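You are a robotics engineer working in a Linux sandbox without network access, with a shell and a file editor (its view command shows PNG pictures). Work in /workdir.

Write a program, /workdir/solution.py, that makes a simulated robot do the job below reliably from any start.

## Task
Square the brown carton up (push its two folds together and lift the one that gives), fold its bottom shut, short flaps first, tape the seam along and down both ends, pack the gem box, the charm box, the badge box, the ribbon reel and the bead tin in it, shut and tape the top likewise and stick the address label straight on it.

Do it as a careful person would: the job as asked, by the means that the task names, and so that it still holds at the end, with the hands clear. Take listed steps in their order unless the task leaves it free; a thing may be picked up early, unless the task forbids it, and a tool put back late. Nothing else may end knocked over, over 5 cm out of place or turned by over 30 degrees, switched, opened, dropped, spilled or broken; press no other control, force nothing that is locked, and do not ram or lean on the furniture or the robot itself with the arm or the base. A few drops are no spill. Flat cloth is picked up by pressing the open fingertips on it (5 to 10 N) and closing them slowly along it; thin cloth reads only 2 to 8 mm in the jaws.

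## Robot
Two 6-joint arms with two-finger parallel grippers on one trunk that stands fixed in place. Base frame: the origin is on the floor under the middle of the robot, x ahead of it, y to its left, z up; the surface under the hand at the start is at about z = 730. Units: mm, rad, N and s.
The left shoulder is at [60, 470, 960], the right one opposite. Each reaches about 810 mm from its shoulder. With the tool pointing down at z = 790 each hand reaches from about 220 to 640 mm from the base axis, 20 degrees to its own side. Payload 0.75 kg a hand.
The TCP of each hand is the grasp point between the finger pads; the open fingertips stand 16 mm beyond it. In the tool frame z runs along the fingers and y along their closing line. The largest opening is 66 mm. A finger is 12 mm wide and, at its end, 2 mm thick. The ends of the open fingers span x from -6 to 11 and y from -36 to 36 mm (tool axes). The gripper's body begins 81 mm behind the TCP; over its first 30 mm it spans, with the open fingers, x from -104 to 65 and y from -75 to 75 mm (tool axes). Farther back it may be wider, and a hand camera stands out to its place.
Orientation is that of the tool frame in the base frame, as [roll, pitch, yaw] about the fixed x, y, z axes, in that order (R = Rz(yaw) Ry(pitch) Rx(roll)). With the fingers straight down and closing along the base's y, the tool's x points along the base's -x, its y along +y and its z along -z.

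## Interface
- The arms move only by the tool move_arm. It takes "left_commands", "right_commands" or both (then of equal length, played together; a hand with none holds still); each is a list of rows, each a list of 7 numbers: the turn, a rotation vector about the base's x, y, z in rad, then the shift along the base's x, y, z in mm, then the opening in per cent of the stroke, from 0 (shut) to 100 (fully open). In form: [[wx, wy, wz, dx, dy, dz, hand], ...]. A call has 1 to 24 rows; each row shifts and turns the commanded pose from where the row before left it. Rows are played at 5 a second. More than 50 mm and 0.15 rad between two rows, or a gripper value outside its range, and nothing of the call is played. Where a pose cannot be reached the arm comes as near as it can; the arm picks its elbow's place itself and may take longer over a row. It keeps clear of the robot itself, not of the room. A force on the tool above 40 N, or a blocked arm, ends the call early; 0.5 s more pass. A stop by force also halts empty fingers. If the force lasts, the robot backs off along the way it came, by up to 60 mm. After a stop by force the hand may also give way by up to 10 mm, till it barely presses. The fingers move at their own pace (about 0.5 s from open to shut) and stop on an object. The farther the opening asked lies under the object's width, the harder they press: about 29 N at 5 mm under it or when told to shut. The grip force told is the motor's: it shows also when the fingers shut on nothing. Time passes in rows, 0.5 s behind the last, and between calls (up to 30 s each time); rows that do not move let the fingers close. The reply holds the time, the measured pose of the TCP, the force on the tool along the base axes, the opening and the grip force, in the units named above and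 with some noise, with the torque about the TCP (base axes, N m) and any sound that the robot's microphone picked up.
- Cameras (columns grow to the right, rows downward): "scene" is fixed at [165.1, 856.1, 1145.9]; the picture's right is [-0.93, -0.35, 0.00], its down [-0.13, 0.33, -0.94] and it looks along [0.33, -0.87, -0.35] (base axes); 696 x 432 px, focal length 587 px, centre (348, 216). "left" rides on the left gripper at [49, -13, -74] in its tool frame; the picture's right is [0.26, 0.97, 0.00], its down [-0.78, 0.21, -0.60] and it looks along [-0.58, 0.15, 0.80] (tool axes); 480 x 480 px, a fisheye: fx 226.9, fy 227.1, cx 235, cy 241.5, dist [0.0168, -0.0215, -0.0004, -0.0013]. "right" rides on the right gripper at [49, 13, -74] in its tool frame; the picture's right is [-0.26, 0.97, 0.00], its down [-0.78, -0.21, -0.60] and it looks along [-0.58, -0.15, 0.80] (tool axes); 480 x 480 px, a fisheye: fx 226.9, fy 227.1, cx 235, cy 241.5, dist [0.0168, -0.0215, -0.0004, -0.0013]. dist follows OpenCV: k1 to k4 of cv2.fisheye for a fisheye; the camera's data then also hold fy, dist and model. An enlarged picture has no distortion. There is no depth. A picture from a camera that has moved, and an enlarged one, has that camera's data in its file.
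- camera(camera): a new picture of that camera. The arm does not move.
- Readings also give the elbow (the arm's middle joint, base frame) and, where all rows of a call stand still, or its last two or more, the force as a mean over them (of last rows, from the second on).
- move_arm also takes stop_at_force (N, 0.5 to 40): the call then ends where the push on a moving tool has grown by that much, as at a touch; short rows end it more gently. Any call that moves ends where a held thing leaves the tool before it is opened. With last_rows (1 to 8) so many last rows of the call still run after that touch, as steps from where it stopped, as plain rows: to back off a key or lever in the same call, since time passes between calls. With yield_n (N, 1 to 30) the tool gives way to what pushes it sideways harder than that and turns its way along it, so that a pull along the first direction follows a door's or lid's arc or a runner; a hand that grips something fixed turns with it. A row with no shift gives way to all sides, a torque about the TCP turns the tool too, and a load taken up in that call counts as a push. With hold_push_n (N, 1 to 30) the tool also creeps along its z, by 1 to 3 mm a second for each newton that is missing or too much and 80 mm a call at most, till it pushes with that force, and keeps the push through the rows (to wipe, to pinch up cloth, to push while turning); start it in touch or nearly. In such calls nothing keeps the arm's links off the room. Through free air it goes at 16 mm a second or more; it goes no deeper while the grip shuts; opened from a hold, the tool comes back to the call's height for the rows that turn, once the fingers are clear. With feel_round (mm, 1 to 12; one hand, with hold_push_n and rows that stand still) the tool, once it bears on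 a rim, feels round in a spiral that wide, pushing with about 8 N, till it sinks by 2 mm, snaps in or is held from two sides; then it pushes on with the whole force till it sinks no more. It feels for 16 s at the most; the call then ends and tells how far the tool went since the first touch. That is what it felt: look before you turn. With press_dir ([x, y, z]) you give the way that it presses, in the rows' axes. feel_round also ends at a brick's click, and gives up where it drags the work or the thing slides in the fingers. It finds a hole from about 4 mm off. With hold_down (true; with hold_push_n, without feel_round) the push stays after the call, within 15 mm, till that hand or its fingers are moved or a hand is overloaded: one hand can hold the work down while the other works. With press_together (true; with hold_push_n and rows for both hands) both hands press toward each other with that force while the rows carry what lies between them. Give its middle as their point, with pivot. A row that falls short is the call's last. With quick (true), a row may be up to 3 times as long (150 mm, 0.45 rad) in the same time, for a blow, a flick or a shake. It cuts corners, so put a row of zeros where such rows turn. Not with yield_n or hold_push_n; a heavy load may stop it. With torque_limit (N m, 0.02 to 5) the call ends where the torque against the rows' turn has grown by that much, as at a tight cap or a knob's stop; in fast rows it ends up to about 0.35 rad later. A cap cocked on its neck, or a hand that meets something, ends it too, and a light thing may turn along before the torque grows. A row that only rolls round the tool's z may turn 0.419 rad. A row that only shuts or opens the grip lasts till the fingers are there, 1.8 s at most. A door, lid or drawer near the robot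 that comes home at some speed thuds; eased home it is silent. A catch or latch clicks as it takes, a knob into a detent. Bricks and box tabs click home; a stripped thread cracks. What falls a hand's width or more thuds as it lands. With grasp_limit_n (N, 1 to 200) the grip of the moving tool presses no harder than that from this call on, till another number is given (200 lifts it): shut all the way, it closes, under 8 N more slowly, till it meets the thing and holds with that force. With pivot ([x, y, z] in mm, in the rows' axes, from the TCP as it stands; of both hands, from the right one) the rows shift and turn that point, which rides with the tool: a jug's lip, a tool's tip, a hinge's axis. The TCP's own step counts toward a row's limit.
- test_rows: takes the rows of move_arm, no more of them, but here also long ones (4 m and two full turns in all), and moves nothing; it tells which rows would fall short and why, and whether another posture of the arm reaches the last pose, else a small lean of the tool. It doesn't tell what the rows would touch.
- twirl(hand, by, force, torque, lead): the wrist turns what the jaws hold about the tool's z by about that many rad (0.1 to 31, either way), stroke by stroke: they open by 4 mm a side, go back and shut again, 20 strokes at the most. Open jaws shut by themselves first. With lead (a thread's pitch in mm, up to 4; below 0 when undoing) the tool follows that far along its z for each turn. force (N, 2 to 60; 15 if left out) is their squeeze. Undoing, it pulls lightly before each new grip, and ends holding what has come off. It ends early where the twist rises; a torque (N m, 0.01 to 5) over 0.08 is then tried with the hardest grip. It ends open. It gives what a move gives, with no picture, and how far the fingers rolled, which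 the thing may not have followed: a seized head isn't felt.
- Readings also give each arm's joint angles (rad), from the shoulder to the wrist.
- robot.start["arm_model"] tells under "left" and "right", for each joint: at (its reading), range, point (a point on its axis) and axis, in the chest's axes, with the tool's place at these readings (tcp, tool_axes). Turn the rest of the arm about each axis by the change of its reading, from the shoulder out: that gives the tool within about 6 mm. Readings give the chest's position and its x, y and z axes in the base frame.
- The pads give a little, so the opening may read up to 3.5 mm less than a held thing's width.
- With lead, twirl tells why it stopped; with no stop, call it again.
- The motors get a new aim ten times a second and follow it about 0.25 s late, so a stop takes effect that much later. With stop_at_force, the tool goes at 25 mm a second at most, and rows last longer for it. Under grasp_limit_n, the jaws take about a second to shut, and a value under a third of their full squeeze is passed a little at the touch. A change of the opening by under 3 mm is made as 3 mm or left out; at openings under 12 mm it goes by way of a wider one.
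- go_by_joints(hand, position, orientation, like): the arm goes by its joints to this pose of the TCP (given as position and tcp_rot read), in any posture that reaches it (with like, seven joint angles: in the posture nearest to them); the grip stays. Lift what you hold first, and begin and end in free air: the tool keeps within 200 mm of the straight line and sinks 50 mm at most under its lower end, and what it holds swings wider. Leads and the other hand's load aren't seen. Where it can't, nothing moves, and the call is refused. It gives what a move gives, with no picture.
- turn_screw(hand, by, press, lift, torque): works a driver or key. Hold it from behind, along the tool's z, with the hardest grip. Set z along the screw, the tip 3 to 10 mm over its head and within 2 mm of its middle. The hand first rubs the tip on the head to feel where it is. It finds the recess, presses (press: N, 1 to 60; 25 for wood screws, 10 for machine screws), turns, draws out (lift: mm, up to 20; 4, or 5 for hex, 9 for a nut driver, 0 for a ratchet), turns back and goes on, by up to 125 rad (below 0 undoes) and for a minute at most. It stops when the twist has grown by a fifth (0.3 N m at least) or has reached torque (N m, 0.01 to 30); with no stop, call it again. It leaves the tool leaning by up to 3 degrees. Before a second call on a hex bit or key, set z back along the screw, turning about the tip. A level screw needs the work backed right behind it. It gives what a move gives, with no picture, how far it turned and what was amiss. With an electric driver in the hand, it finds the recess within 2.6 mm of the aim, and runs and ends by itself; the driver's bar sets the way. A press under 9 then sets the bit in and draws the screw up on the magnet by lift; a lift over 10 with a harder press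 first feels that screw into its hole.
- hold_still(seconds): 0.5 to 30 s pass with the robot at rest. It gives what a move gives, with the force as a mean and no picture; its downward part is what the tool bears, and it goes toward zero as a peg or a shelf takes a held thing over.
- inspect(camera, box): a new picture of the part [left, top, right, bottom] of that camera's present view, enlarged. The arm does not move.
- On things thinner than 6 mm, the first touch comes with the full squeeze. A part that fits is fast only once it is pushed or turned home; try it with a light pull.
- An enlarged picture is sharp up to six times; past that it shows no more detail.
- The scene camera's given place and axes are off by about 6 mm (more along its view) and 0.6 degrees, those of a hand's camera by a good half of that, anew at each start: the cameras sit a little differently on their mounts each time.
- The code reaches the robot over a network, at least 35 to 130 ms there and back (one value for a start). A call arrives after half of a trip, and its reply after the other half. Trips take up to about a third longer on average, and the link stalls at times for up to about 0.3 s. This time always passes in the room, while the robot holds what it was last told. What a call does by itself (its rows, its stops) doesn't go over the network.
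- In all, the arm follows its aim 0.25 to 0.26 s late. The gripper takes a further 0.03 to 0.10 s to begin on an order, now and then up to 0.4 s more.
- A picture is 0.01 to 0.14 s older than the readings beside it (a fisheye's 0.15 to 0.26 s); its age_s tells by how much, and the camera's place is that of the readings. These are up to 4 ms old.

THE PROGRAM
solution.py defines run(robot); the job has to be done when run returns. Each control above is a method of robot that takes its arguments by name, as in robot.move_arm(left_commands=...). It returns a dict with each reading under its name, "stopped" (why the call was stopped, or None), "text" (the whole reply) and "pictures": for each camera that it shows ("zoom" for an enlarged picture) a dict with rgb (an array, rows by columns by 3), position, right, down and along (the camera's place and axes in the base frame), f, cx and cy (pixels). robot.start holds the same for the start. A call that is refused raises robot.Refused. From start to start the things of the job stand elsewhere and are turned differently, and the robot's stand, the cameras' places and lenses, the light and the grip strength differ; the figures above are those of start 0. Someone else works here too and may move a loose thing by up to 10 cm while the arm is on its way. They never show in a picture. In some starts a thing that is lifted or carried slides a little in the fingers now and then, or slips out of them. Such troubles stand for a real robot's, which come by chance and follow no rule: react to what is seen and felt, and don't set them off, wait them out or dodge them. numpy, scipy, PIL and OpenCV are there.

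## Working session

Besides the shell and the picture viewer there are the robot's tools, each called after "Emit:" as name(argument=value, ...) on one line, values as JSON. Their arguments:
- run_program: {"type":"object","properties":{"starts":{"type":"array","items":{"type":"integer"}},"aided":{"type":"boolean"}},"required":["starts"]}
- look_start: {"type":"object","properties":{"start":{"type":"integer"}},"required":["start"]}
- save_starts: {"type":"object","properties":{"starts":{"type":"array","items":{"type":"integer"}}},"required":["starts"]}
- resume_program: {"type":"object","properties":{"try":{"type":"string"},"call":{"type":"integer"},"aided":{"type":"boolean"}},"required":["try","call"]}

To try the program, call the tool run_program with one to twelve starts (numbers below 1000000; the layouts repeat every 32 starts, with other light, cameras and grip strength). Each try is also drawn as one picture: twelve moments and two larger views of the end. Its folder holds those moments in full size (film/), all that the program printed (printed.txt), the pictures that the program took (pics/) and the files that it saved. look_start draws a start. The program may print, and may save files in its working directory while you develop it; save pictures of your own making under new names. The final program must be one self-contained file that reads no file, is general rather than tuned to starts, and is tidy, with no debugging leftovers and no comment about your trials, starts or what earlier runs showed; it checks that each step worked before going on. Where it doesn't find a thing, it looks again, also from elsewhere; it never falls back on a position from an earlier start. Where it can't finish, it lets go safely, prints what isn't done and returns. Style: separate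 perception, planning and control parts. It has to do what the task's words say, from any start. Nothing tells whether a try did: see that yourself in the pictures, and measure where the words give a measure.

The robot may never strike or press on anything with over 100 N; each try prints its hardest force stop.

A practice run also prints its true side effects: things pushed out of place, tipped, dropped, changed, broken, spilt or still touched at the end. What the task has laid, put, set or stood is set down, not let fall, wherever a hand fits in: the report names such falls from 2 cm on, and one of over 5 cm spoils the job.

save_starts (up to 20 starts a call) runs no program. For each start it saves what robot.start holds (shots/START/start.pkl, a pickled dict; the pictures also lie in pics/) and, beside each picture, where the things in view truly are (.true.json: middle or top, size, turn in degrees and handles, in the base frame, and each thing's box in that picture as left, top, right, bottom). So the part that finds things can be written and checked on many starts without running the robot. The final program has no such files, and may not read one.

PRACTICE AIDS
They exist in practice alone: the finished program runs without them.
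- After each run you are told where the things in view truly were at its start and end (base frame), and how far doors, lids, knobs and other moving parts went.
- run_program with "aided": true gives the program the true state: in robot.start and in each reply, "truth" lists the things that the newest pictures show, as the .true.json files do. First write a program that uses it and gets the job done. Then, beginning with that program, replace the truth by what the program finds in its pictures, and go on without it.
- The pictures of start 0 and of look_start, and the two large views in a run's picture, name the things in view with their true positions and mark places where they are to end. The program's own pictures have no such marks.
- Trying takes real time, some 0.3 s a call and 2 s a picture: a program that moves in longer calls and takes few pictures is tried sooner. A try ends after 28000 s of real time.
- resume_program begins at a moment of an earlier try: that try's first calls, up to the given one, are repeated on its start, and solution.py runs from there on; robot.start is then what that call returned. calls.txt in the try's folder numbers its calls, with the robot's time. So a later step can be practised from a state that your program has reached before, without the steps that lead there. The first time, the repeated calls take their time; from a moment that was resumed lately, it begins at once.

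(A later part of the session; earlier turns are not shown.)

Emit:
resume_program(try="029_start1", call=37, aided=true)

```text
start 1: the program ran to its end; ended at 94 s after 27 calls; force stops 0; side effects: none; picture: runs/032_start1/film.png
truly, at the start (base frame, mm): brown carton middle [460.0, 80.0, 732.0], turned -90.0 degrees; gem box middle [380.0, 421.0, 744.0], turned -55.0 degrees; brown carton inside top [420.0, 80.0, 808.0], turned -90.0 degrees; charm box middle [486.0, 463.0, 745.0], turned 130.0 degrees; badge box middle [359.0, 238.0, 742.0], turned -20.0 degrees; ribbon reel middle [455.0, 284.0, 744.0], turned 162.0 degrees; bead tin middle [622.0, 427.0, 743.0], turned 68.0 degrees; address label middle [515.0, -440.0, 805.0], turned -90.0 degrees; brown carton back bottom flap middle [376.0, -70.0, 741.0], turned to 0.0 degrees (shut 90.0, open 0.0); brown carton back wall middle [460.0, -70.0, 741.0], turned to 178.0 degrees (shut 90.0, open 0.0); brown carton front bottom flap middle [376.0, 80.0, 732.0], turned to 0.0 degrees (shut 90.0, open 0.0); brown carton left bottom flap middle [380.0, 115.0, 738.0], turned to 0.0 degrees (shut 90.0, open 0.0); brown carton left wall middle [460.0, 115.0, 738.0], turned to 2.0 degrees (shut 90.0, open 0.0); brown carton back top flap middle [544.0, -70.0, 741.0], turned to 0.0 degrees (shut 90.0, open 0.0); brown carton front top flap middle [544.0, 80.0, 732.0], turned to 0.0 degrees (shut 90.0, open 0.0); brown carton left top flap middle [540.0, 115.0, 738.0], turned to 0.0 degrees (shut 90.0, open 0.0)
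truly, at the end (base frame, mm): brown carton middle [487.0, 45.0, 732.0], turned -87.0 degrees; gem box middle [380.0, 421.0, 744.0], turned -55.0 degrees; charm box middle [486.0, 463.0, 745.0], turned 130.0 degrees; badge box middle [359.0, 238.0, 742.0], turned -20.0 degrees; ribbon reel middle [455.0, 284.0, 744.0], turned 162.0 degrees; bead tin middle [622.0, 427.0, 743.0], turned 68.0 degrees; address label middle [515.0, -440.0, 805.0], turned -90.0 degrees; brown carton left wall middle [481.0, 155.0, 809.0], turned to 88.9 degrees (shut 90.0, open 0.0); brown carton back wall middle [487.0, 42.0, 885.0], turned to 91.1 degrees (shut 90.0, open 0.0); brown carton left top flap middle [561.0, 160.0, 809.0], turned to -0.0 degrees (shut 90.0, open 0.0); brown carton back top flap middle [571.0, 47.0, 885.0], turned to 0.0 degrees (shut 90.0, open 0.0); brown carton right wall middle [493.0, -68.0, 809.0], turned to 88.9 degrees (shut 90.0, open 0.0); brown carton left bottom flap middle [401.0, 151.0, 809.0], turned to 0.5 degrees (shut 90.0, open 0.0); brown carton back bottom flap middle [403.0, 38.0, 885.0], turned to 0.0 degrees (shut 90.0, open 0.0); brown carton right bottom flap middle [413.0, -71.0, 808.0], turned to 1.4 degrees (shut 90.0, open 0.0); brown carton right top flap middle [573.0, -63.0, 808.0], turned to -0.0 degrees (shut 90.0, open 0.0)
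truly, parts that move: brown carton back bottom flap turns from 90 (shut) to 0 (open) degrees: 0 at the start, 0 to 0 on the way, 0 at the end; brown carton back wall turns from 90 (shut) to 0 (open) degrees: 178 at the start, 83.2 to 178 on the way, 91.1 at the end; brown carton front bottom flap turns from 90 (shut) to 0 (open) degrees: 0 at the start, -0.1 to 0 on the way, -0.1 at the end; brown carton left bottom flap turns from 90 (shut) to 0 (open) degrees: 0 at the start, 0 to 0.5 on the way, 0.5 at the end; brown carton left wall turns from 90 (shut) to 0 (open) degrees: 2 at the start, 2 to 96.9 on the way, 88.9 at the end; brown carton back top flap turns from 90 (shut) to 0 (open) degrees: 0 at the start, 0 to 0 on the way, 0 at the end; brown carton front top flap turns from 90 (shut) to 0 (open) degrees: 0 at the start, 0 to 0 on the way, 0 at the end; brown carton left top flap turns from 90 (shut) to 0 (open) degrees: 0 at the start, 0 to 0 on the way, -0 at the end
.0 tilt 0; BBF=0 FBF=-0 RBF=2 LBF=0 BW=92 RW=88 LW=88
clamp[7] l [464.7 165.9 838.1] err [ 2.6  9.5 -5.2] 1.3deg F [-6.2  8.   3.8] w 46.1
clamp[7] r [481.9 -90.1 838.3] err [  7.5 -11.7  -4.9] 1.4deg F [-7.1 -9.3  4.7] w 46.1
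turn2[8] l [468.1 164.4 860.1] err [ 3.6 10.  -4.4] 1.4deg F [-2.2  4.6 -5.6] w 46.1
turn2[8] r [484.2 -91.7 857.8] err [  8.  -11.3  -6. ] 1.5deg F [-1.  -3.9 -7.5] w 46.1
  truth[9]: brown carton [488.  44. 732.] yaw -87.0 tilt 0; RW=90 LW=90 LBF=0 RBF=2 RTF=-0 LTF=-0 BW=90 BBF=0
turn3[10] l [470.1 161.9 879.8] err [ 2.8  9.4 -4.3] 1.3deg F [-0.5  3.9 -6.9] w 46.1
turn3[10] r [485.7 -94.  876.1] err [  7.7 -11.6  -6.8] 1.3deg F [-0.8 -3.2 -7.2] w 46.1
  truth[11]: brown carton [488.  44. 732.] yaw -87.0 tilt 0; RW=89 LW=89 RBF=2 LBF=0 RTF=-0 LTF=-0 BW=91 BBF=0
turn5[13] l [476.5 155.5 903.7] err [ 3.5  7.1 -1.9] 1.0deg F [-7.7  5.9  1.3] w 46.1
turn5[13] r [486.8 -94.8 898.5] err [ 4.8 -8.3 -5.1] 1.1deg F [-1.8 -3.6 -3.5] w 46.1
  truth[14]: brown carton [487.  45. 732.] yaw -87.0 tilt 0; RW=88 LW=88 RBF=2 LBF=0 BW=92 LTF=-0 RTF=-0 BBF=0
turn8[15] l [480.1 144.8 920.5] err [-1.7  2.4 -1.6] 0.5deg F [-10.1   3.9   0.6] w 46.1
turn8[15] r [486.2 -93.9 916.7] err [-1.7 -1.3 -2.9] 0.3deg F [-10.8  -5.4   1.9] w 46.1
  truth[16]: brown carton [487.  45. 732.] yaw -87.0 tilt 0; RW=87 LW=87 BW=93 RBF=1 LBF=0 LTF=-0 BBF=0 RTF=-0
turn11[18] l [487.9 137.8 915.9] err [-1.4  1.6 -2.2] 0.5deg F [-12.    5.1   0.3] w 46.1
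turn11[18] r [ 491.5 -101.3  913.8] err [-1.  -2.4 -2.2] 0.6deg F [-12.4  -5.3   0.9] w 46.1
  truth[19]: brown carton [487.  45. 732.] yaw -87.0 tilt 0; LW=87 RW=87 BW=93 RBF=1 LTF=-0 BTF=0 LBF=0 RTF=-0
turn15[20] l [500.3 117.  910.4] err [  5.5 -10.6  40.7] 5.6deg F [-9.3  1.6 23.3] w 43.4
turn15[20] r [ 495.4 -112.   873.3] err [ 0.6 -4.4  3.6] 0.5deg F [-15.8  -7.6   5.9] w 46.8
  truth[21]: brown carton [487.  45. 732.] yaw -87.0 tilt 0; RW=79 RBF=1 LW=79 BW=101 RTF=-0 LTF=-0 BTF=0 LBF=0
  all[26]: BBF=0 BTF=0 BW=91 LBF=0 LTF=-0 LW=89 RBF=1 RTF=-0 RW=89 [ 1.   0.1 -0. ] [487.  45. 732.] [487.  43. 885.] [481. 156. 809.] [493. -68. 809.]
left top flap [561.0, 160.0, 809.0] [523.0, 158.0, 809.0]
back top flap [571.0, 47.0, 885.0] [533.0, 45.0, 885.0]
left bottom flap [401.0, 151.0, 809.0] [439.0, 153.0, 809.0]
back bottom flap [403.0, 38.0, 885.0] [442.0, 40.0, 885.0]
right bottom flap [413.0, -71.0, 808.0] [452.0, -70.0, 808.0]
right top flap [573.0, -63.0, 808.0] [535.0, -65.0, 808.0]
KEPT stood after own call 27 t 93.7
```

```bash
cd /workdir; ls dev; ls runs | tail -5
```

```text
act0.py
act1.py
cam.py
ctl0.py
e1.py
e10.py
e2.py
e3.py
e4.py
e5.py
e6.py
e7.py
e8.py
e9.py
e_cal.py
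kin.py
log.py
mk.sh
sfm.py
t1.py
t10.py
t11.py
t2.py
t3.py
t4.py
t5.py
t6.py
t7.py
t8.py
t9.py
t_kin.py
util.py
028_start1
029_start1
030_start1
031_start1
032_start1
```

```bash
cd /workdir/dev; cat kin.py cam.py ctl0.py log.py
```

```text
import math
import time

import cv2
import numpy as np
from scipy import ndimage
from scipy.optimize import least_squares
from scipy.spatial.transform import Rotation, Slerp

# ---------------------------------------------------------------- geometry
TABLE = 730.0
UP = np.array([0.0, 0.0, 1.0])
SIDE = {'left': 1.0, 'right': -1.0}


def vec(*a):
    return np.array(a, float)


def unit(a):
    a = np.asarray(a, float)
    return a / max(np.linalg.norm(a), 1e-12)


def rot(axis, deg):
    return Rotation.from_rotvec(unit(axis) * math.radians(deg)).as_matrix()


def rx(deg):
    return rot((1, 0, 0), deg)


def ry(deg):
    return rot((0, 1, 0), deg)


def rz(deg):
    return rot((0, 0, 1), deg)


def rotvec(R):
    return Rotation.from_matrix(R).as_rotvec()


def pose(R=None, p=(0, 0, 0)):
    T = np.eye(4)
    if R is not None:
        T[:3, :3] = R
    T[:3, 3] = p
    return T


def shift(x, y=None, z=None):
    return pose(None, x if y is None else (x, y, z))


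def inv(T):
    return pose(T[:3, :3].T, -T[:3, :3].T @ T[:3, 3])


def apply(T, pts):
    return np.asarray(pts, float) @ T[:3, :3].T + T[:3, 3]


def frame(z, y):
    """Tool axes with the fingers along z and the closing line as near y as may be."""
    z = unit(z)
    x = unit(np.cross(y, z))
    return np.column_stack([x, np.cross(z, x), z])


def blend(A, B, s):
    R = Rotation.from_rotvec(s * rotvec(B[:3, :3] @ A[:3, :3].T)).as_matrix() @ A[:3, :3]
    return pose(R, A[:3, 3] + s * (B[:3, 3] - A[:3, 3]))


def gap(A, B):
    """Distance in mm and angle in rad between two poses."""
    return np.linalg.norm(A[:3, 3] - B[:3, 3]), np.linalg.norm(rotvec(A[:3, :3] @ B[:3, :3].T))


def wrap(deg, period=360.0):
    return (deg + period / 2) % period - period / 2


def heading(v):
    return math.degrees(math.atan2(v[1], v[0]))


DOWN = frame((0, 0, -1), (0, 1, 0))

# ---------------------------------------------------------------- arm model
UPPER, FORE, HAND_LEN, BEND = 305.9, 300.0, 200.0, 0.1974
LOW = vec(-3.05, -1.81, 0.035, -3.05, -1.83, -3.05)
HIGH = vec(3.05, 1.22, 3.10, 3.05, 2.19, 3.05)


def shoulder(side):
    return vec(60.0, 470.0 * SIDE[side], 960.0)


def chain(side, q):
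    """Tool pose, and the points and axes of the six joints."""
    s = -SIDE[side]
    d = math.degrees
    R1 = rz(d(s * q[0]))
    R2 = R1 @ ry(d(q[1]))
    R3 = R2 @ ry(d(q[2]))
    R4 = R3 @ rz(d(s * q[3]))
    R5 = R4 @ ry(d(q[4]))
    R6 = R5 @ rz(d(s * q[5]))
    top = shoulder(side)
    elbow = top + R2 @ vec(math.sin(BEND), 0, math.cos(BEND)) * UPPER
    wrist = elbow + R3[:, 2] * FORE
    points = np.array([top, top, elbow, wrist, wrist, wrist])
    axes = np.array([s * UP, R1[:, 1], R1[:, 1], s * R3[:, 2], R4[:, 1], s * R5[:, 2]])
    return pose(R6, wrist + R6[:, 2] * HAND_LEN), points, axes


def postures(side, T):
    """The two sets of joint angles (elbow up, wrist either way) that give a tool pose."""
    s = -SIDE[side]
    w = T[:3, 3] - T[:3, 2] * HAND_LEN - shoulder(side)
    reach = np.linalg.norm(w)
    if not 120 < reach < UPPER + FORE - 0.5:
        return []
    inner = math.acos((UPPER ** 2 + reach ** 2 - FORE ** 2) / (2 * UPPER * reach))
    knee = math.pi - math.acos((UPPER ** 2 + FORE ** 2 - reach ** 2) / (2 * UPPER * FORE))
    turn = math.atan2(w[1], w[0])
    q1 = math.atan2(math.hypot(w[0], w[1]), w[2]) - inner - BEND
    q2 = knee + BEND
    M = (rz(math.degrees(turn)) @ ry(math.degrees(q1 + q2))).T @ T[:3, :3]
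    options = []
    for sign in (1, -1):
        a = math.atan2(sign * M[1, 2], sign * M[0, 2])
        c = math.atan2(sign * M[2, 1], -sign * M[2, 0])
        options.append(vec(s * turn, q1, q2, s * a, sign * math.acos(np.clip(M[2, 2], -1, 1)), s * c))
    return options


def joints_for(side, T, near):
    """The posture for a tool pose that lies nearest to `near`; None out of reach."""
    options = [near + np.angle(np.exp(1j * (q - near))) for q in postures(side, T)]
    return min(options, key=lambda q: np.abs(q - near).sum()) if options else None


def between(poses, step=35.0, turn=0.11):
    """The path through some poses in small steps, without the first pose."""
    out = []
    for A, B in zip(poses, poses[1:]):
        d, a = gap(A, B)
        n = max(1, math.ceil(max(d / step, a / turn)))
        out += [blend(A, B, (i + 1) / n) for i in range(n)]
    return out


def room(q):
    """How far in rad a posture is from the joints' ends, a straight elbow and a straight wrist."""
    return min((q - LOW).min(), (HIGH - q).min(), q[2] - 0.35, abs(q[4]) - 0.1)


def follow(side, poses, q):
    """Postures along a path from the posture q on, and the least room on the way."""
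    out, least = [], room(q)
    for T in poses:
        nxt = joints_for(side, T, q)
        if nxt is None:
            return None, -9.0
        least = min(least, room(nxt), 1.0 - np.abs(nxt - q).max())
        q = nxt
        out.append(q)
    return out, least


def best_posture(side, poses, near=None):
    """The posture to begin a path in, and the least room on the way."""
    found = [(follow(side, between(poses), q)[1], q) for q in postures(side, poses[0])]
    if not found:
        return None, -9.0
    away = (lambda q: 0.0) if near is None else (lambda q: 0.01 * np.abs(q - near).sum())
    least, q = max(found, key=lambda f: min(f[0], 0.2) - away(f[1]))
    return q, least

# ---------------------------------------------------------------- cameras
class View:
    """A picture with its camera: projects points and casts rays."""

    def __init__(self, pic, T=None):
        self.pic = pic
        self.rgb = np.ascontiguousarray(pic['rgb'])
        self.h, self.w = self.rgb.shape[:2]
        self.f = vec(pic['f'], pic.get('fy', pic['f']))
        self.c = vec(pic['cx'], pic['cy'])
        self.dist = np.asarray(pic['dist'], float) if pic.get('model') == 'fisheye' else None
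        if T is None:
            u, _, vt = np.linalg.svd(np.column_stack([pic['right'], pic['down'], pic['along']]))
            T = pose(u @ vt, pic['position'])
        self.T = T

    def moved(self, T):
        return View(self.pic, T)

    @property
    def eye(self):
        return self.T[:3, 3]

    def _bent(self, t):
        k, t2 = self.dist, t * t
        return t * (1 + t2 * (k[0] + t2 * (k[1] + t2 * (k[2] + t2 * k[3]))))

    def pixel_of(self, p):
        """Pixels of points given in the camera's own axes."""
        if self.dist is None:
            return p[..., :2] / np.maximum(p[..., 2:], 1e-3) * self.f + self.c - 0.5
        r = np.maximum(np.hypot(p[..., 0], p[..., 1]), 1e-9)
        t = np.minimum(np.arctan2(r, p[..., 2]), 1.45)
        return p[..., :2] * (self._bent(t) / r)[..., None] * self.f + self.c - 0.5

    def project(self, pts):
        return self.pixel_of((np.asarray(pts, float) - self.eye) @ self.T[:3, :3])

    def own_rays(self, px):
        m = (np.asarray(px, float) + 0.5 - self.c) / self.f
        if self.dist is None:
            d = np.concatenate([m, np.ones_like(m[..., :1])], -1)
            return d / np.linalg.norm(d, axis=-1, keepdims=True)
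        r = np.maximum(np.linalg.norm(m, axis=-1), 1e-9)
        grid = np.linspace(0, 1.45, 300)
        t = np.interp(r, self._bent(grid), grid)
        return np.concatenate([m * (np.sin(t) / r)[..., None], np.cos(t)[..., None]], -1)

    def rays(self, px):
        return self.own_rays(px) @ self.T[:3, :3].T

    def on_plane(self, px, point, normal=UP):
        d = self.rays(px)
        point = vec(0, 0, point) if np.isscalar(point) else point
        return self.eye + d * (((point - self.eye) @ normal) / (d @ normal))[..., None]

class Rig:
    def __init__(self, robot):
        self.robot = robot
        self.r = robot.start
        self.off = {s: np.zeros(6) for s in SIDE}
        self.mount = {s: np.eye(4) for s in SIDE}
        self.cmd = {s: self.read(s) for s in SIDE}
        self.qc = {s: self.q(s) for s in SIDE}
        self.aim = {s: self.q(s) for s in SIDE}
        self.bias = {s: np.zeros(6) for s in SIDE}
        self.push = {s: np.zeros(3) for s in SIDE}
        self.way = {s: np.zeros(6) for s in SIDE}
        self.grip = {s: min(100.0, self.r[s + '_width'] / 0.66) for s in SIDE}
        self.synced = set(); self.slip = {s: np.zeros(3) for s in SIDE}
        self.play_ = vec(4, 12, 6, 2.5, 2.5, 4.5) * 1e-3

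    def read(self, s):
        return pose(Rotation.from_euler('xyz', self.r[s + '_tcp_rot']).as_matrix(), self.r[s + '_position'])

    def q(self, s):
        told = np.delete(self.r[s + '_joint angles'], 2)
        q = joints_for(s, self.read(s), told)
        return told if q is None or np.abs(q - told).max() > 0.03 else q

    def at(self, s):
        return shift(self.slip[s]) @ chain(s, self.q(s) + self.off[s])[0]

    def goal(self, s):
        return shift(self.slip[s]) @ chain(s, self.aim[s] + self.off[s])[0]

    def width(self, s):
        return self.r[s + '_width']

    def force(self, s):
        return np.array(self.r[s + '_force'])

    def send(self, Q, **opts):
        """Q: side -> list of commanded joint angles, one for each row"""
        P = {s: [self.cmd[s]] for s in Q}
        for k in range(len(next(iter(Q.values())))):
            ends = {s: chain(s, Q[s][k])[0] for s in Q}
            n = max(1, math.ceil(max(max(d / 49, a / 0.145) for d, a in (gap(P[s][-1], ends[s]) for s in Q))))
            for s in Q:
                A = P[s][-1]
                P[s] += [blend(A, ends[s], (i + 1) / n) for i in range(n)]
        total = len(next(iter(P.values()))) - 1
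        for a in range(0, total, 24):
            part = {s: P[s][a:a + 25] for s in Q}
            args = {s + '_commands': [[*map(float, rotvec(B[:3, :3] @ A[:3, :3].T)), *map(float, B[:3, 3] - A[:3, 3]), float(self.grip[s])]
                                      for A, B in zip(p, p[1:])] for s, p in part.items()}
            self.r = r = self.robot.move_arm(**args, **opts)
            if r['stopped'] or 'out of reach' in r['text']:
                print('STOP', r['stopped'], [l for l in r['text'].split('\n') if 'reach' in l])
                for s in SIDE:
                    if 'measured one' in r['text']:
                        self.cmd[s] = self.read(s)
                    elif s in Q:
                        c = [blend(A, B, t) for A, B in zip(part[s], part[s][1:]) for t in np.linspace(0, 1, 21)]
                        self.cmd[s] = min(c, key=lambda T: np.dot(gap(T, self.read(s)), (1, 30)))
                    else: continue
                    self.qc[s] = joints_for(s, self.cmd[s], self.q(s)); self.aim[s] = self.q(s)
                    self.way[s][:] = 0; self.push[s] = np.zeros(3)
                return False
            for s in Q: self.cmd[s] = part[s][-1]
        for s in Q: self.qc[s] = Q[s][-1]
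        return True

    def move(self, left=None, right=None, grip=None, step=35.0, turn=0.11, push=None, **opts):
        self.grip.update(grip or {})
        paths = {s: p if isinstance(p, list) else [p] for s, p in (('left', left), ('right', right)) if p is not None}
        dense = {s: [self.goal(s)] for s in paths}
        for k in range(len(next(iter(paths.values())))):
            n = max(max(d / step, a / turn) for d, a in (gap(dense[s][-1], paths[s][k]) for s in paths))
            n = max(1, math.ceil(n))
            for s in paths:
                A = dense[s][-1]
                dense[s] += [blend(A, paths[s][k], (i + 1) / n) for i in range(n)]
        Q = {}
        for s in paths:
            q = self.aim[s]; Q[s] = []
            f0 = self.push[s]; f1 = np.array((push or {}).get(s, (0, 0, 0)), float); self.push[s] = f1
            for i, T in enumerate(dense[s][1:]):
                f = f0 + (f1 - f0) * (i + 1) / (len(dense[s]) - 1)
                nq = joints_for(s, shift(-self.slip[s]) @ T, q + self.off[s])
                if nq is None: raise RuntimeError('out of reach %s %s' % (s, T[:3, 3]))
                nq = nq - self.off[s]
                if (nq < LOW).any() or (nq > HIGH).any() or np.abs(nq - q).max() > 1.0: print('LIMIT', s, np.round(q, 2), np.round(nq, 2))
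                self.way[s] = np.clip(self.way[s] + (nq - q) / 0.002, -1, 1)
                q = nq
                Q[s].append(q + self.bias[s] + self.way[s] * self.play_ + self.lean(s, q, f))
            self.aim[s] = q
        return self.send(Q, **opts)

    def settle(self, *sides, tol=1.0, tries=3):
        for _ in range(tries):
            Q = {}
            for s in sides:
                d, a = gap(self.at(s), self.goal(s))
                if d > tol or a > 0.012 * tol:
                    e = self.aim[s] - self.q(s)
                    self.bias[s] = self.qc[s] - self.q(s) - self.way[s] * self.play_ - self.lean(s, self.aim[s], self.push[s])
                    self.way[s] = np.where(np.abs(e) > 0.001, np.sign(e), self.way[s])
                    Q[s] = [self.aim[s] + self.bias[s] + self.way[s] * self.play_ + self.lean(s, self.aim[s], self.push[s])] * 2
            if not Q: break
            self.send(Q)

    def hand(self, **grip):
        self.grip.update(grip)
        self.send({s: [self.qc[s]] * 3 for s in grip})

    def sync(self, s):
        q = self.q(s)
        C = shift(0, 0, 15) @ self.read(s)
        self.r = self.robot.go_by_joints(hand=s, position=[*map(float, C[:3, 3])], orientation=[*map(float, Rotation.from_matrix(C[:3, :3]).as_euler('xyz'))], like=[*map(float, np.insert(q, 2, 0))])
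        self.cmd[s] = C; self.qc[s] = joints_for(s, C, q); self.aim[s] = self.q(s); self.synced.add(s)

    def fly(self, s, T, then=()):
        if s not in self.synced: self.sync(s)
        q0 = self.aim[s]
        q, least = best_posture(s, [shift(-self.slip[s]) @ A for A in (T, *then)], q0 + self.off[s])
        if least < 0.05: print('TIGHT', s, least, q)
        q = q - self.off[s]
        stops = [q0, q]
        if q0[4] * q[4] < 0:
            a, b = (q0 + q) / 2, (q0 + q) / 2
            a[4], b[4] = 0.3 * np.sign(q0[4]), 0.3 * np.sign(q[4])
            stops = [q0, a, b, q]
        Q = []
        self.bias[s] = np.zeros(6); self.push[s] = np.zeros(3)
        for a, b in zip(stops, stops[1:]):
            fine = [chain(s, a + (b - a) * t)[0] for t in np.linspace(0, 1, 11)]
            n = math.ceil(max(np.abs(b - a).max() / 0.2, *(10 * max(d / 44, w / 0.135) for d, w in map(gap, fine, fine[1:]))))
            self.way[s] = np.clip(self.way[s] + (b - a) / 0.002, -1, 1)
            Q += [k + self.way[s] * self.play_ + self.lean(s, k, np.zeros(3)) for k in np.linspace(a, b, n + 1)[1:]]
        self.aim[s] = q
        self.send({s: Q})
        if np.abs(self.q(s) - q).max() > 0.3: raise RuntimeError('other posture %s %s' % (q, self.q(s)))
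        return self.r

    def lean(self, s, q, f):
        T, pts, ax = chain(s, q)
        tau = np.einsum('ij,ij->i', ax, np.cross((T[:3, 3] - pts) / 1000, f))
        w = (pts[3] - pts[1]) / 1000; e = (pts[3] - pts[2]) / 1000; h = (T[:3, 3] - pts[3]) / 1000
        u = np.cross(ax[1], UP)
        sag = vec(0, -0.040 * (w + 0.3 * h) @ u, -0.030 * (e + 0.3 * h) @ u, 0, 0, 0)
        return tau / vec(60, 300, 250, 40, 50, 10) + sag

    def rows(self, s, poses):
        P = [self.goal(s)] + poses
        return [[*map(float, rotvec(B[:3, :3] @ A[:3, :3].T)), *map(float, B[:3, 3] - A[:3, 3]), float(self.grip[s])] for A, B in zip(P, P[1:])]

    def adopt(self, s, push=(0, 0, 0)):
        """Take the measured pose as the aim, where the commanded pose is not known."""
        self.aim[s] = self.q(s); self.push[s] = np.array(push, float); self.way[s] = np.zeros(6)
        self.qc[s] = self.aim[s] + self.bias[s] + self.lean(s, self.aim[s], self.push[s]); self.cmd[s] = chain(s, self.qc[s])[0]

    def raw(self, left=None, right=None, **opts):
        args = {s + '_commands': [[*map(float, (r if len(r) == 6 else (0, 0, 0, *r))), float(self.grip[s])] for r in R] for s, R in (('left', left), ('right', right)) if R is not None}
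        self.r = self.robot.move_arm(**args, **opts)
        extra = [l for l in self.r['text'].split('\n') if not l.startswith(('left_', 'right_', 't:', 'chest')) and 'joints allow' not in l]
        if extra: print('   >', extra)
        return self.r

import pickle as _pk
class _Log:
    """Development only: records every call."""
    def __init__(self, robot):
        self._r = robot; self.Refused = robot.Refused; self.start = robot.start; self.n = 0
        self._f = open('log.pkl', 'wb'); self._put('start', {}, robot.start); self.last = robot.start
    def _put(self, name, kw, r):
        d = {k: v for k, v in r.items() if k != 'pictures'}
        d['pictures'] = {c: {k: v for k, v in p.items() if k != 'rgb'} for c, p in r.get('pictures', {}).items()}
        _pk.dump((self.n, name, kw, d), self._f); self._f.flush()
    def __getattr__(self, name):
        f = getattr(self._r, name)
        def g(**kw):
            r = f(**kw); self.n += 1; self._put(name, kw, r); self.last = r
            for l in r['text'].split('\n'):
                if any(w in l for w in ('sound', 'heard', 'microphone')): print('   [%d]' % self.n, l)
            return r
        return g

np.set_printoptions(precision=1, suppress=True, linewidth=200)
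_OFF = {0: ([-0.8,-0.5,0.1,1.1,0.5,0.7],[-0.1,0.1,-0.5,1.2,-1.2,-3.1]), 1: ([-1.5, 0.2, 0.3, 5.5, -0.8, 1.8], [0.5, 1.3, -0.6, -3.0, 1.2, 0.1])}
def _keep(g, name, extra=None):
    d = {k: v for k, v in g.__dict__.items() if k not in ('robot', 'r')}
    _pk.dump((d, extra, g.robot.n), open('state_%s.pkl' % name, 'wb')); print('KEPT', name, 'after own call', g.robot.n, 't', g.r['t'])
def _load(g, run, name):
    d, extra, n = _pk.load(open('/workdir/runs/%s/state_%s.pkl' % (run, name), 'rb')); d.pop('slip',0); g.__dict__.update(d); return extra
def _truth(g, cam='scene', show=True, only=('carton',)):
    r = g.robot.camera(camera=cam)
    T = {t['name']: t for t in r.get('truth', [])}
    if show:
        out = []
        for n, t in T.items():
            if not any(o in n for o in only) or 'inside' in n: continue
            if 'now' in t: out.append('%s=%.0f' % (''.join(w[0] for w in n.split()[2:]).upper(), t['now']))
            else: out.append('%s %s yaw %s tilt %s;' % (n, np.array(t.get('centre', t.get('top'))), t.get('yaw'), t.get('tilt')))
        print('  truth[%d]:' % g.robot.n, ' '.join(out))
    return T
def _st(g, tag, *sides):
    for s in sides or SIDE:
        print('%s[%d] %s' % (tag, g.robot.n, s[0]), g.at(s)[:3, 3], 'err', g.at(s)[:3, 3] - g.goal(s)[:3, 3], '%.1fdeg' % math.degrees(gap(g.at(s), g.goal(s))[1]), 'F', g.force(s), 'w', g.width(s))
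def _zoom(g, centre, radius, cam='scene'):
    p = g.robot.start['pictures'].get('scene') if cam == 'scene' else None
    if p is None and cam == 'scene':
        if not hasattr(g.robot, 'scene_'): pass
        p = g.robot.__dict__.get('scene_') or g.robot.camera(camera='scene')['pictures']['scene']; g.robot.__dict__['scene_'] = p
    v = View(p); c = v.project(np.array(centre, float)); h = radius * v.f[0] / np.linalg.norm(v.eye - centre); w = h * 696 / 432
    box = [max(0, int(c[0] - w)), max(0, int(c[1] - h)), min(696, int(c[0] + w)), min(432, int(c[1] + h))]
    return g.robot.inspect(camera='scene', box=box)
def _start(robot, n=1):
    g = Rig(_Log(robot))
    for s, o in zip(SIDE, _OFF[n]): g.off[s] = np.radians(o)
    g.slip={'left':vec(4,0,4),'right':vec(0,0,5.7)} if n==1 else g.slip
    return g
def _wall(T):
    for n in ('left wall','right wall'):
        if 'brown carton '+n in T: return T['brown carton '+n]['now']
    return 180-T['brown carton back wall']['now']
def tipat(R,tip,local=(0,0,16)): return pose(R,np.array(tip)-R@np.array(local))
sn=lambda a: math.sin(math.radians(a)); cs=lambda a: math.cos(math.radians(a))

def _carton(T):
    """carton frame: x=v (forward), y=-u (left), origin front wall centre on the table"""
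    c=T['brown carton']; return pose(rz(c['yaw']+90),(*c['centre'][:2],730))
def _K(T):
    """body frame of the tube from the truth of its walls: x toward the top end, y left, z from the front wall to the back wall"""
    c=lambda n: np.array(T['brown carton'+n]['centre']) if 'brown carton'+n in T else None
    ax=None
    for n,sg in (('left wall',-1),('back wall',-1),('right wall',-1)):
        if 'brown carton '+n in T: ax=sg*np.array(T['brown carton '+n]['axis'])
    return ax,c(''),c(' back wall'),c(' left wall'),c(' right wall')
def _all(g):
    T={}
    for cam in ('scene','left','right'): T.update(_truth(g,cam,show=False))
    print('  all[%d]:'%g.robot.n,' '.join('%s=%.0f'%(''.join(w[0] for w in n.split()[2:]).upper(),t['now']) for n,t in sorted(T.items()) if 'now' in t),*[np.round(a,2) if a is not None else None for a in _K(T)])
    return T
```

```bash
cd /workdir/dev; cat e9.py act0.py e10.py mk.sh; cat ../last.sh; cat util.py
```

```text
def run(robot):
    g=_start(robot)
    C=_carton(_truth(g))
    PL=lambda C,z: C@tipat(frame((0,-sn(30),-cs(30)),(-1,0,0)),(0,60,z),(-4,0,16))
    PR=lambda C,z: C@tipat(frame((0,sn(30),-cs(30)),(1,0,0)),(0,-170,z),(-4,0,16))
    g.fly('left',PL(C,130)); g.fly('right',PR(C,130))
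    g.move(PL(C,30),PR(C,30),grip={'left':0,'right':0})
    g.move(PL(C,5),PR(C,8),step=8); print([apply(g.at(s),(-4,0,16)) for s in SIDE])
    for D in (pose(rz(10),(485,40,730)),pose(rz(0),(485,30,730))):
        g.move(PL(D,5),PR(D,8),step=12,turn=0.05); _st(g,'drag'); C=_carton(_truth(g))
    g.move(PL(D,120),PR(D,60)); C=_carton(_truth(g))
    L=lambda x,z,t=43: C@tipat(frame((sn(t),0,-cs(t)),(1,0,0)),(x,-10,z),(1.5,0,16))
    R=lambda y,z,t=25: C@tipat(frame((0,sn(t),-cs(t)),(1,0,0)),(-60,y,z),(7,0,16))
    g.fly('left',L(-125,100)); g.move([R(-275,60)] and None,[R(-275,60),R(-275,20)],grip={'right':60})
    g.move(L(-125,20),R(-275,6)); g.move(L(-116.5,15)); g.settle('left','right')
    g.move(L(-116.5,2),step=5); print('dz',apply(g.at('left'),(1.5,0,16))[2]-730)
    g.move(L(-116.5,-2),push={'left':(0,0,-12)}); _st(g,'ledge','left'); print('dz',apply(g.at('left'),(1.5,0,16))[2]-730)
    def arc(a):
        d=np.interp(a,(2,40,75,100),(2,4,4,8)); lead=np.interp(a,(30,70,100),(9,4,0))
        return (-114-(150-d)*cs(a)+lead,2+(150-d)*sn(a),np.interp(a,(90,130),(25,40)))
    g.move(right=R(*arc(2)),step=4)
    g.move(right=[R(*arc(a)) for a in np.linspace(2,132,34)[1:]]); _st(g,'arc'); T=_truth(g)
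    if _wall(T)<100: return
    for hold in (0.5,5,20):
        g.robot.hold_still(seconds=hold); print('bent',_wall(_truth(g,show=False)))
        g.move(right=[R(*arc(b)) for b in np.linspace(132,58,12)],step=15); w=_wall(_truth(g,show=False)); print('rest',w)
        if w>87: break
        g.move(right=[R(*arc(b)) for b in np.linspace(58,132,12)],step=15)
    else: g.move(right=[R(*arc(b)) for b in np.linspace(132,58,12)],step=15)
    g.move(L(-135,70),shift(0,-60,60)@g.goal('right'))
    _zoom(g,(460,0,780),200); _truth(g)
    _keep(g,'squared')

def clamp(side, d0, d1, squeeze, lean=38):
    """hand pose in the carton's frame; d0, d1: the way down before and after the turn"""
    s=SIDE[side]; mid=unit(d0+d1)
    z=sn(lean)*mid+cs(lean)*vec(0,-s,0); y=np.cross(z,mid)
    spot=-(d0+d1)*vec(14,0,30)+vec(0,s*(113.5-squeeze),0)
    return tipat(frame(z,y),spot,(-4,0,16))
def turn(g,K0,K1,ext):
    d0,d1=np.round(-K0[2,:3]),np.round(-K1[2,:3])
    corners=np.array([(x,0,z) for x in ext for z in (-78.5,78.5)])
    path=[]
    for t in np.linspace(0,1,15):
        K=blend(K0,K1,t); K[2,3]+=730-apply(K,corners)[:,2].min()+12*min(1,7*t,7*(1-t)); path.append(K)
    H=lambda K,q:[K@clamp(s,d0,d1,q) for s in SIDE]
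    for s,pre in zip(SIDE,H(K0,-35)):
        g.fly(s,shift(0,0,110)@pre,then=[pre]+[K@clamp(s,d0,d1,0) for K in path])
    g.move(*H(K0,-35),grip={'left':70,'right':70}); g.move(*H(K0,11),step=12); _st(g,'clamp')
    g.move(*map(list,zip(*[H(K,11) for K in path[1:]])),step=15); _st(g,'turned')
    g.move(*H(path[-1],-35),step=12); g.move(*[shift(0,0,110)@A for A in H(path[-1],-45)])
def run(robot):
    g=_start(robot); _load(g,'029_start1','squared')
    T=_truth(g); C=_carton(T)
    g.move(shift(-10,150,150)@g.goal('left'),shift(0,-60,40)@g.goal('right'))
    turn(g,C@shift(0,0,78.5),pose(ry(90),(460,10,851)),(-121,121))
    T=_all(g); _zoom(g,(460,0,850),220)
    for n,t in T.items():
        if 'carton' in n and 'flap' in n: print(n[13:],t['centre'],t['pivot'])
    _keep(g,'stood')
#!/bin/bash
cd /workdir/dev; cat "$@" > /workdir/solution.py; python3 -m py_compile /workdir/solution.py
#!/bin/bash
# montage of the zoom pictures of the newest run: cols scale [pattern]
rm -f /tmp/a.png; d=$(ls -dt /workdir/runs/*/ | head -1); echo $d
python3 /workdir/mont.py $1 $2 $(ls $d/pics/*${3:-zoom}*.png | sort -V | tail -${4:-12})
import json,glob,pickle,os,sys
exec(open('/workdir/dev/kin.py').read()); exec(open('/workdir/dev/cam.py').read())
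from PIL import Image
def loadpic(f):
    f=f[:-4] if f.endswith('.png') else f
    d=json.load(open(f+'.json')); d['rgb']=np.array(Image.open(f+'.png').convert('RGB')); return d
def truth(i):
    T={}
    for c in ('scene','left','right'):
        for t in json.load(open(f'/workdir/shots/{i}/pics/000_{c}.true.json'))['things']: T[t['name']]=t
    return T
def save(im,f='/tmp/a.png'): Image.fromarray(im).save(f)
def grid(ims,cols):
    h=max(m.shape[0] for m in ims); w=max(m.shape[1] for m in ims)
    W=np.zeros((h*((len(ims)+cols-1)//cols),w*cols,3),np.uint8)
    for i,m in enumerate(ims):
        if m.ndim==2: m=np.dstack([m]*3)
        W[(i//cols)*h:(i//cols)*h+m.shape[0],(i%cols)*w:(i%cols)*w+m.shape[1]]=m
    return W
def poly(im,v,pts,col=(0,255,0),closed=True,s=1):
    pts=np.asarray(pts,float)
    if closed: pts=np.vstack([pts,pts[:1]])
    q=np.vstack([np.linspace(a,b,12) for a,b in zip(pts[:-1],pts[1:])])
    px=(v.project(q)+0.5)*s-0.5
    cv2.polylines(im,[np.round(px*16).astype(np.int32)],False,col,1,cv2.LINE_AA,4)
def readlog(d):
    L=[]
    with open(f'/workdir/runs/{d}/log.pkl','rb') as f:
        while True:
            try: L.append(pickle.load(f))
            except EOFError: break
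    return L
def rpose(r,s): return pose(Rotation.from_euler('xyz',r[s+'_tcp_rot']).as_matrix(),r[s+'_position'])
def rq(r,s): return np.delete(r[s+'_joint angles'],2)
def torques(s,r):
    T,pts,ax=chain(s,rq(r,s)); F=np.array(r[s+'_force']); M=np.array(r[s+'_torque'])
    return np.array([a@(np.cross((T[:3,3]-p)/1000,F)+M) for p,a in zip(pts,ax)])
np.set_printoptions(precision=3,suppress=True,linewidth=200)
def picfiles(d):
    """call number -> picture file"""
    fs=sorted(f for f in glob.glob(f'/workdir/runs/{d}/pics/*.png') if not os.path.basename(f).startswith('000_'))
    fs.sort(key=lambda f:int(os.path.basename(f).split('_')[0]))
    ns=[n for n,name,kw,r in readlog(d) if name in('camera','inspect')]
    return dict(zip(ns,fs[-len(ns):] if len(fs)>len(ns) else fs))
def ortho(v,z,xr,yr,s=2.0,gridstep=20):
    xs=np.arange(xr[1],xr[0],-1/s); ys=np.arange(yr[1],yr[0],-1/s)
    X,Y=np.meshgrid(xs,ys,indexing='ij'); P=np.dstack([X,Y,np.full_like(X,z)])
    px=v.project(P).astype(np.float32); im=cv2.remap(v.rgb,px[...,0],px[...,1],cv2.INTER_CUBIC)
    if gridstep:
        for x in np.arange(math.ceil(xr[0]/gridstep)*gridstep,xr[1],gridstep):
            r=int((xr[1]-x)*s); im[r:r+1,::4]=(0,255,0); cv2.putText(im,str(int(x)),(2,r-2),0,0.35,(255,255,0),1)
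        for y in np.arange(math.ceil(yr[0]/gridstep)*gridstep,yr[1],gridstep):
            c=int((yr[1]-y)*s); im[::4,c:c+1]=(0,255,0); cv2.putText(im,str(int(y)),(c+2,10),0,0.35,(255,255,0),1)
    return im
```

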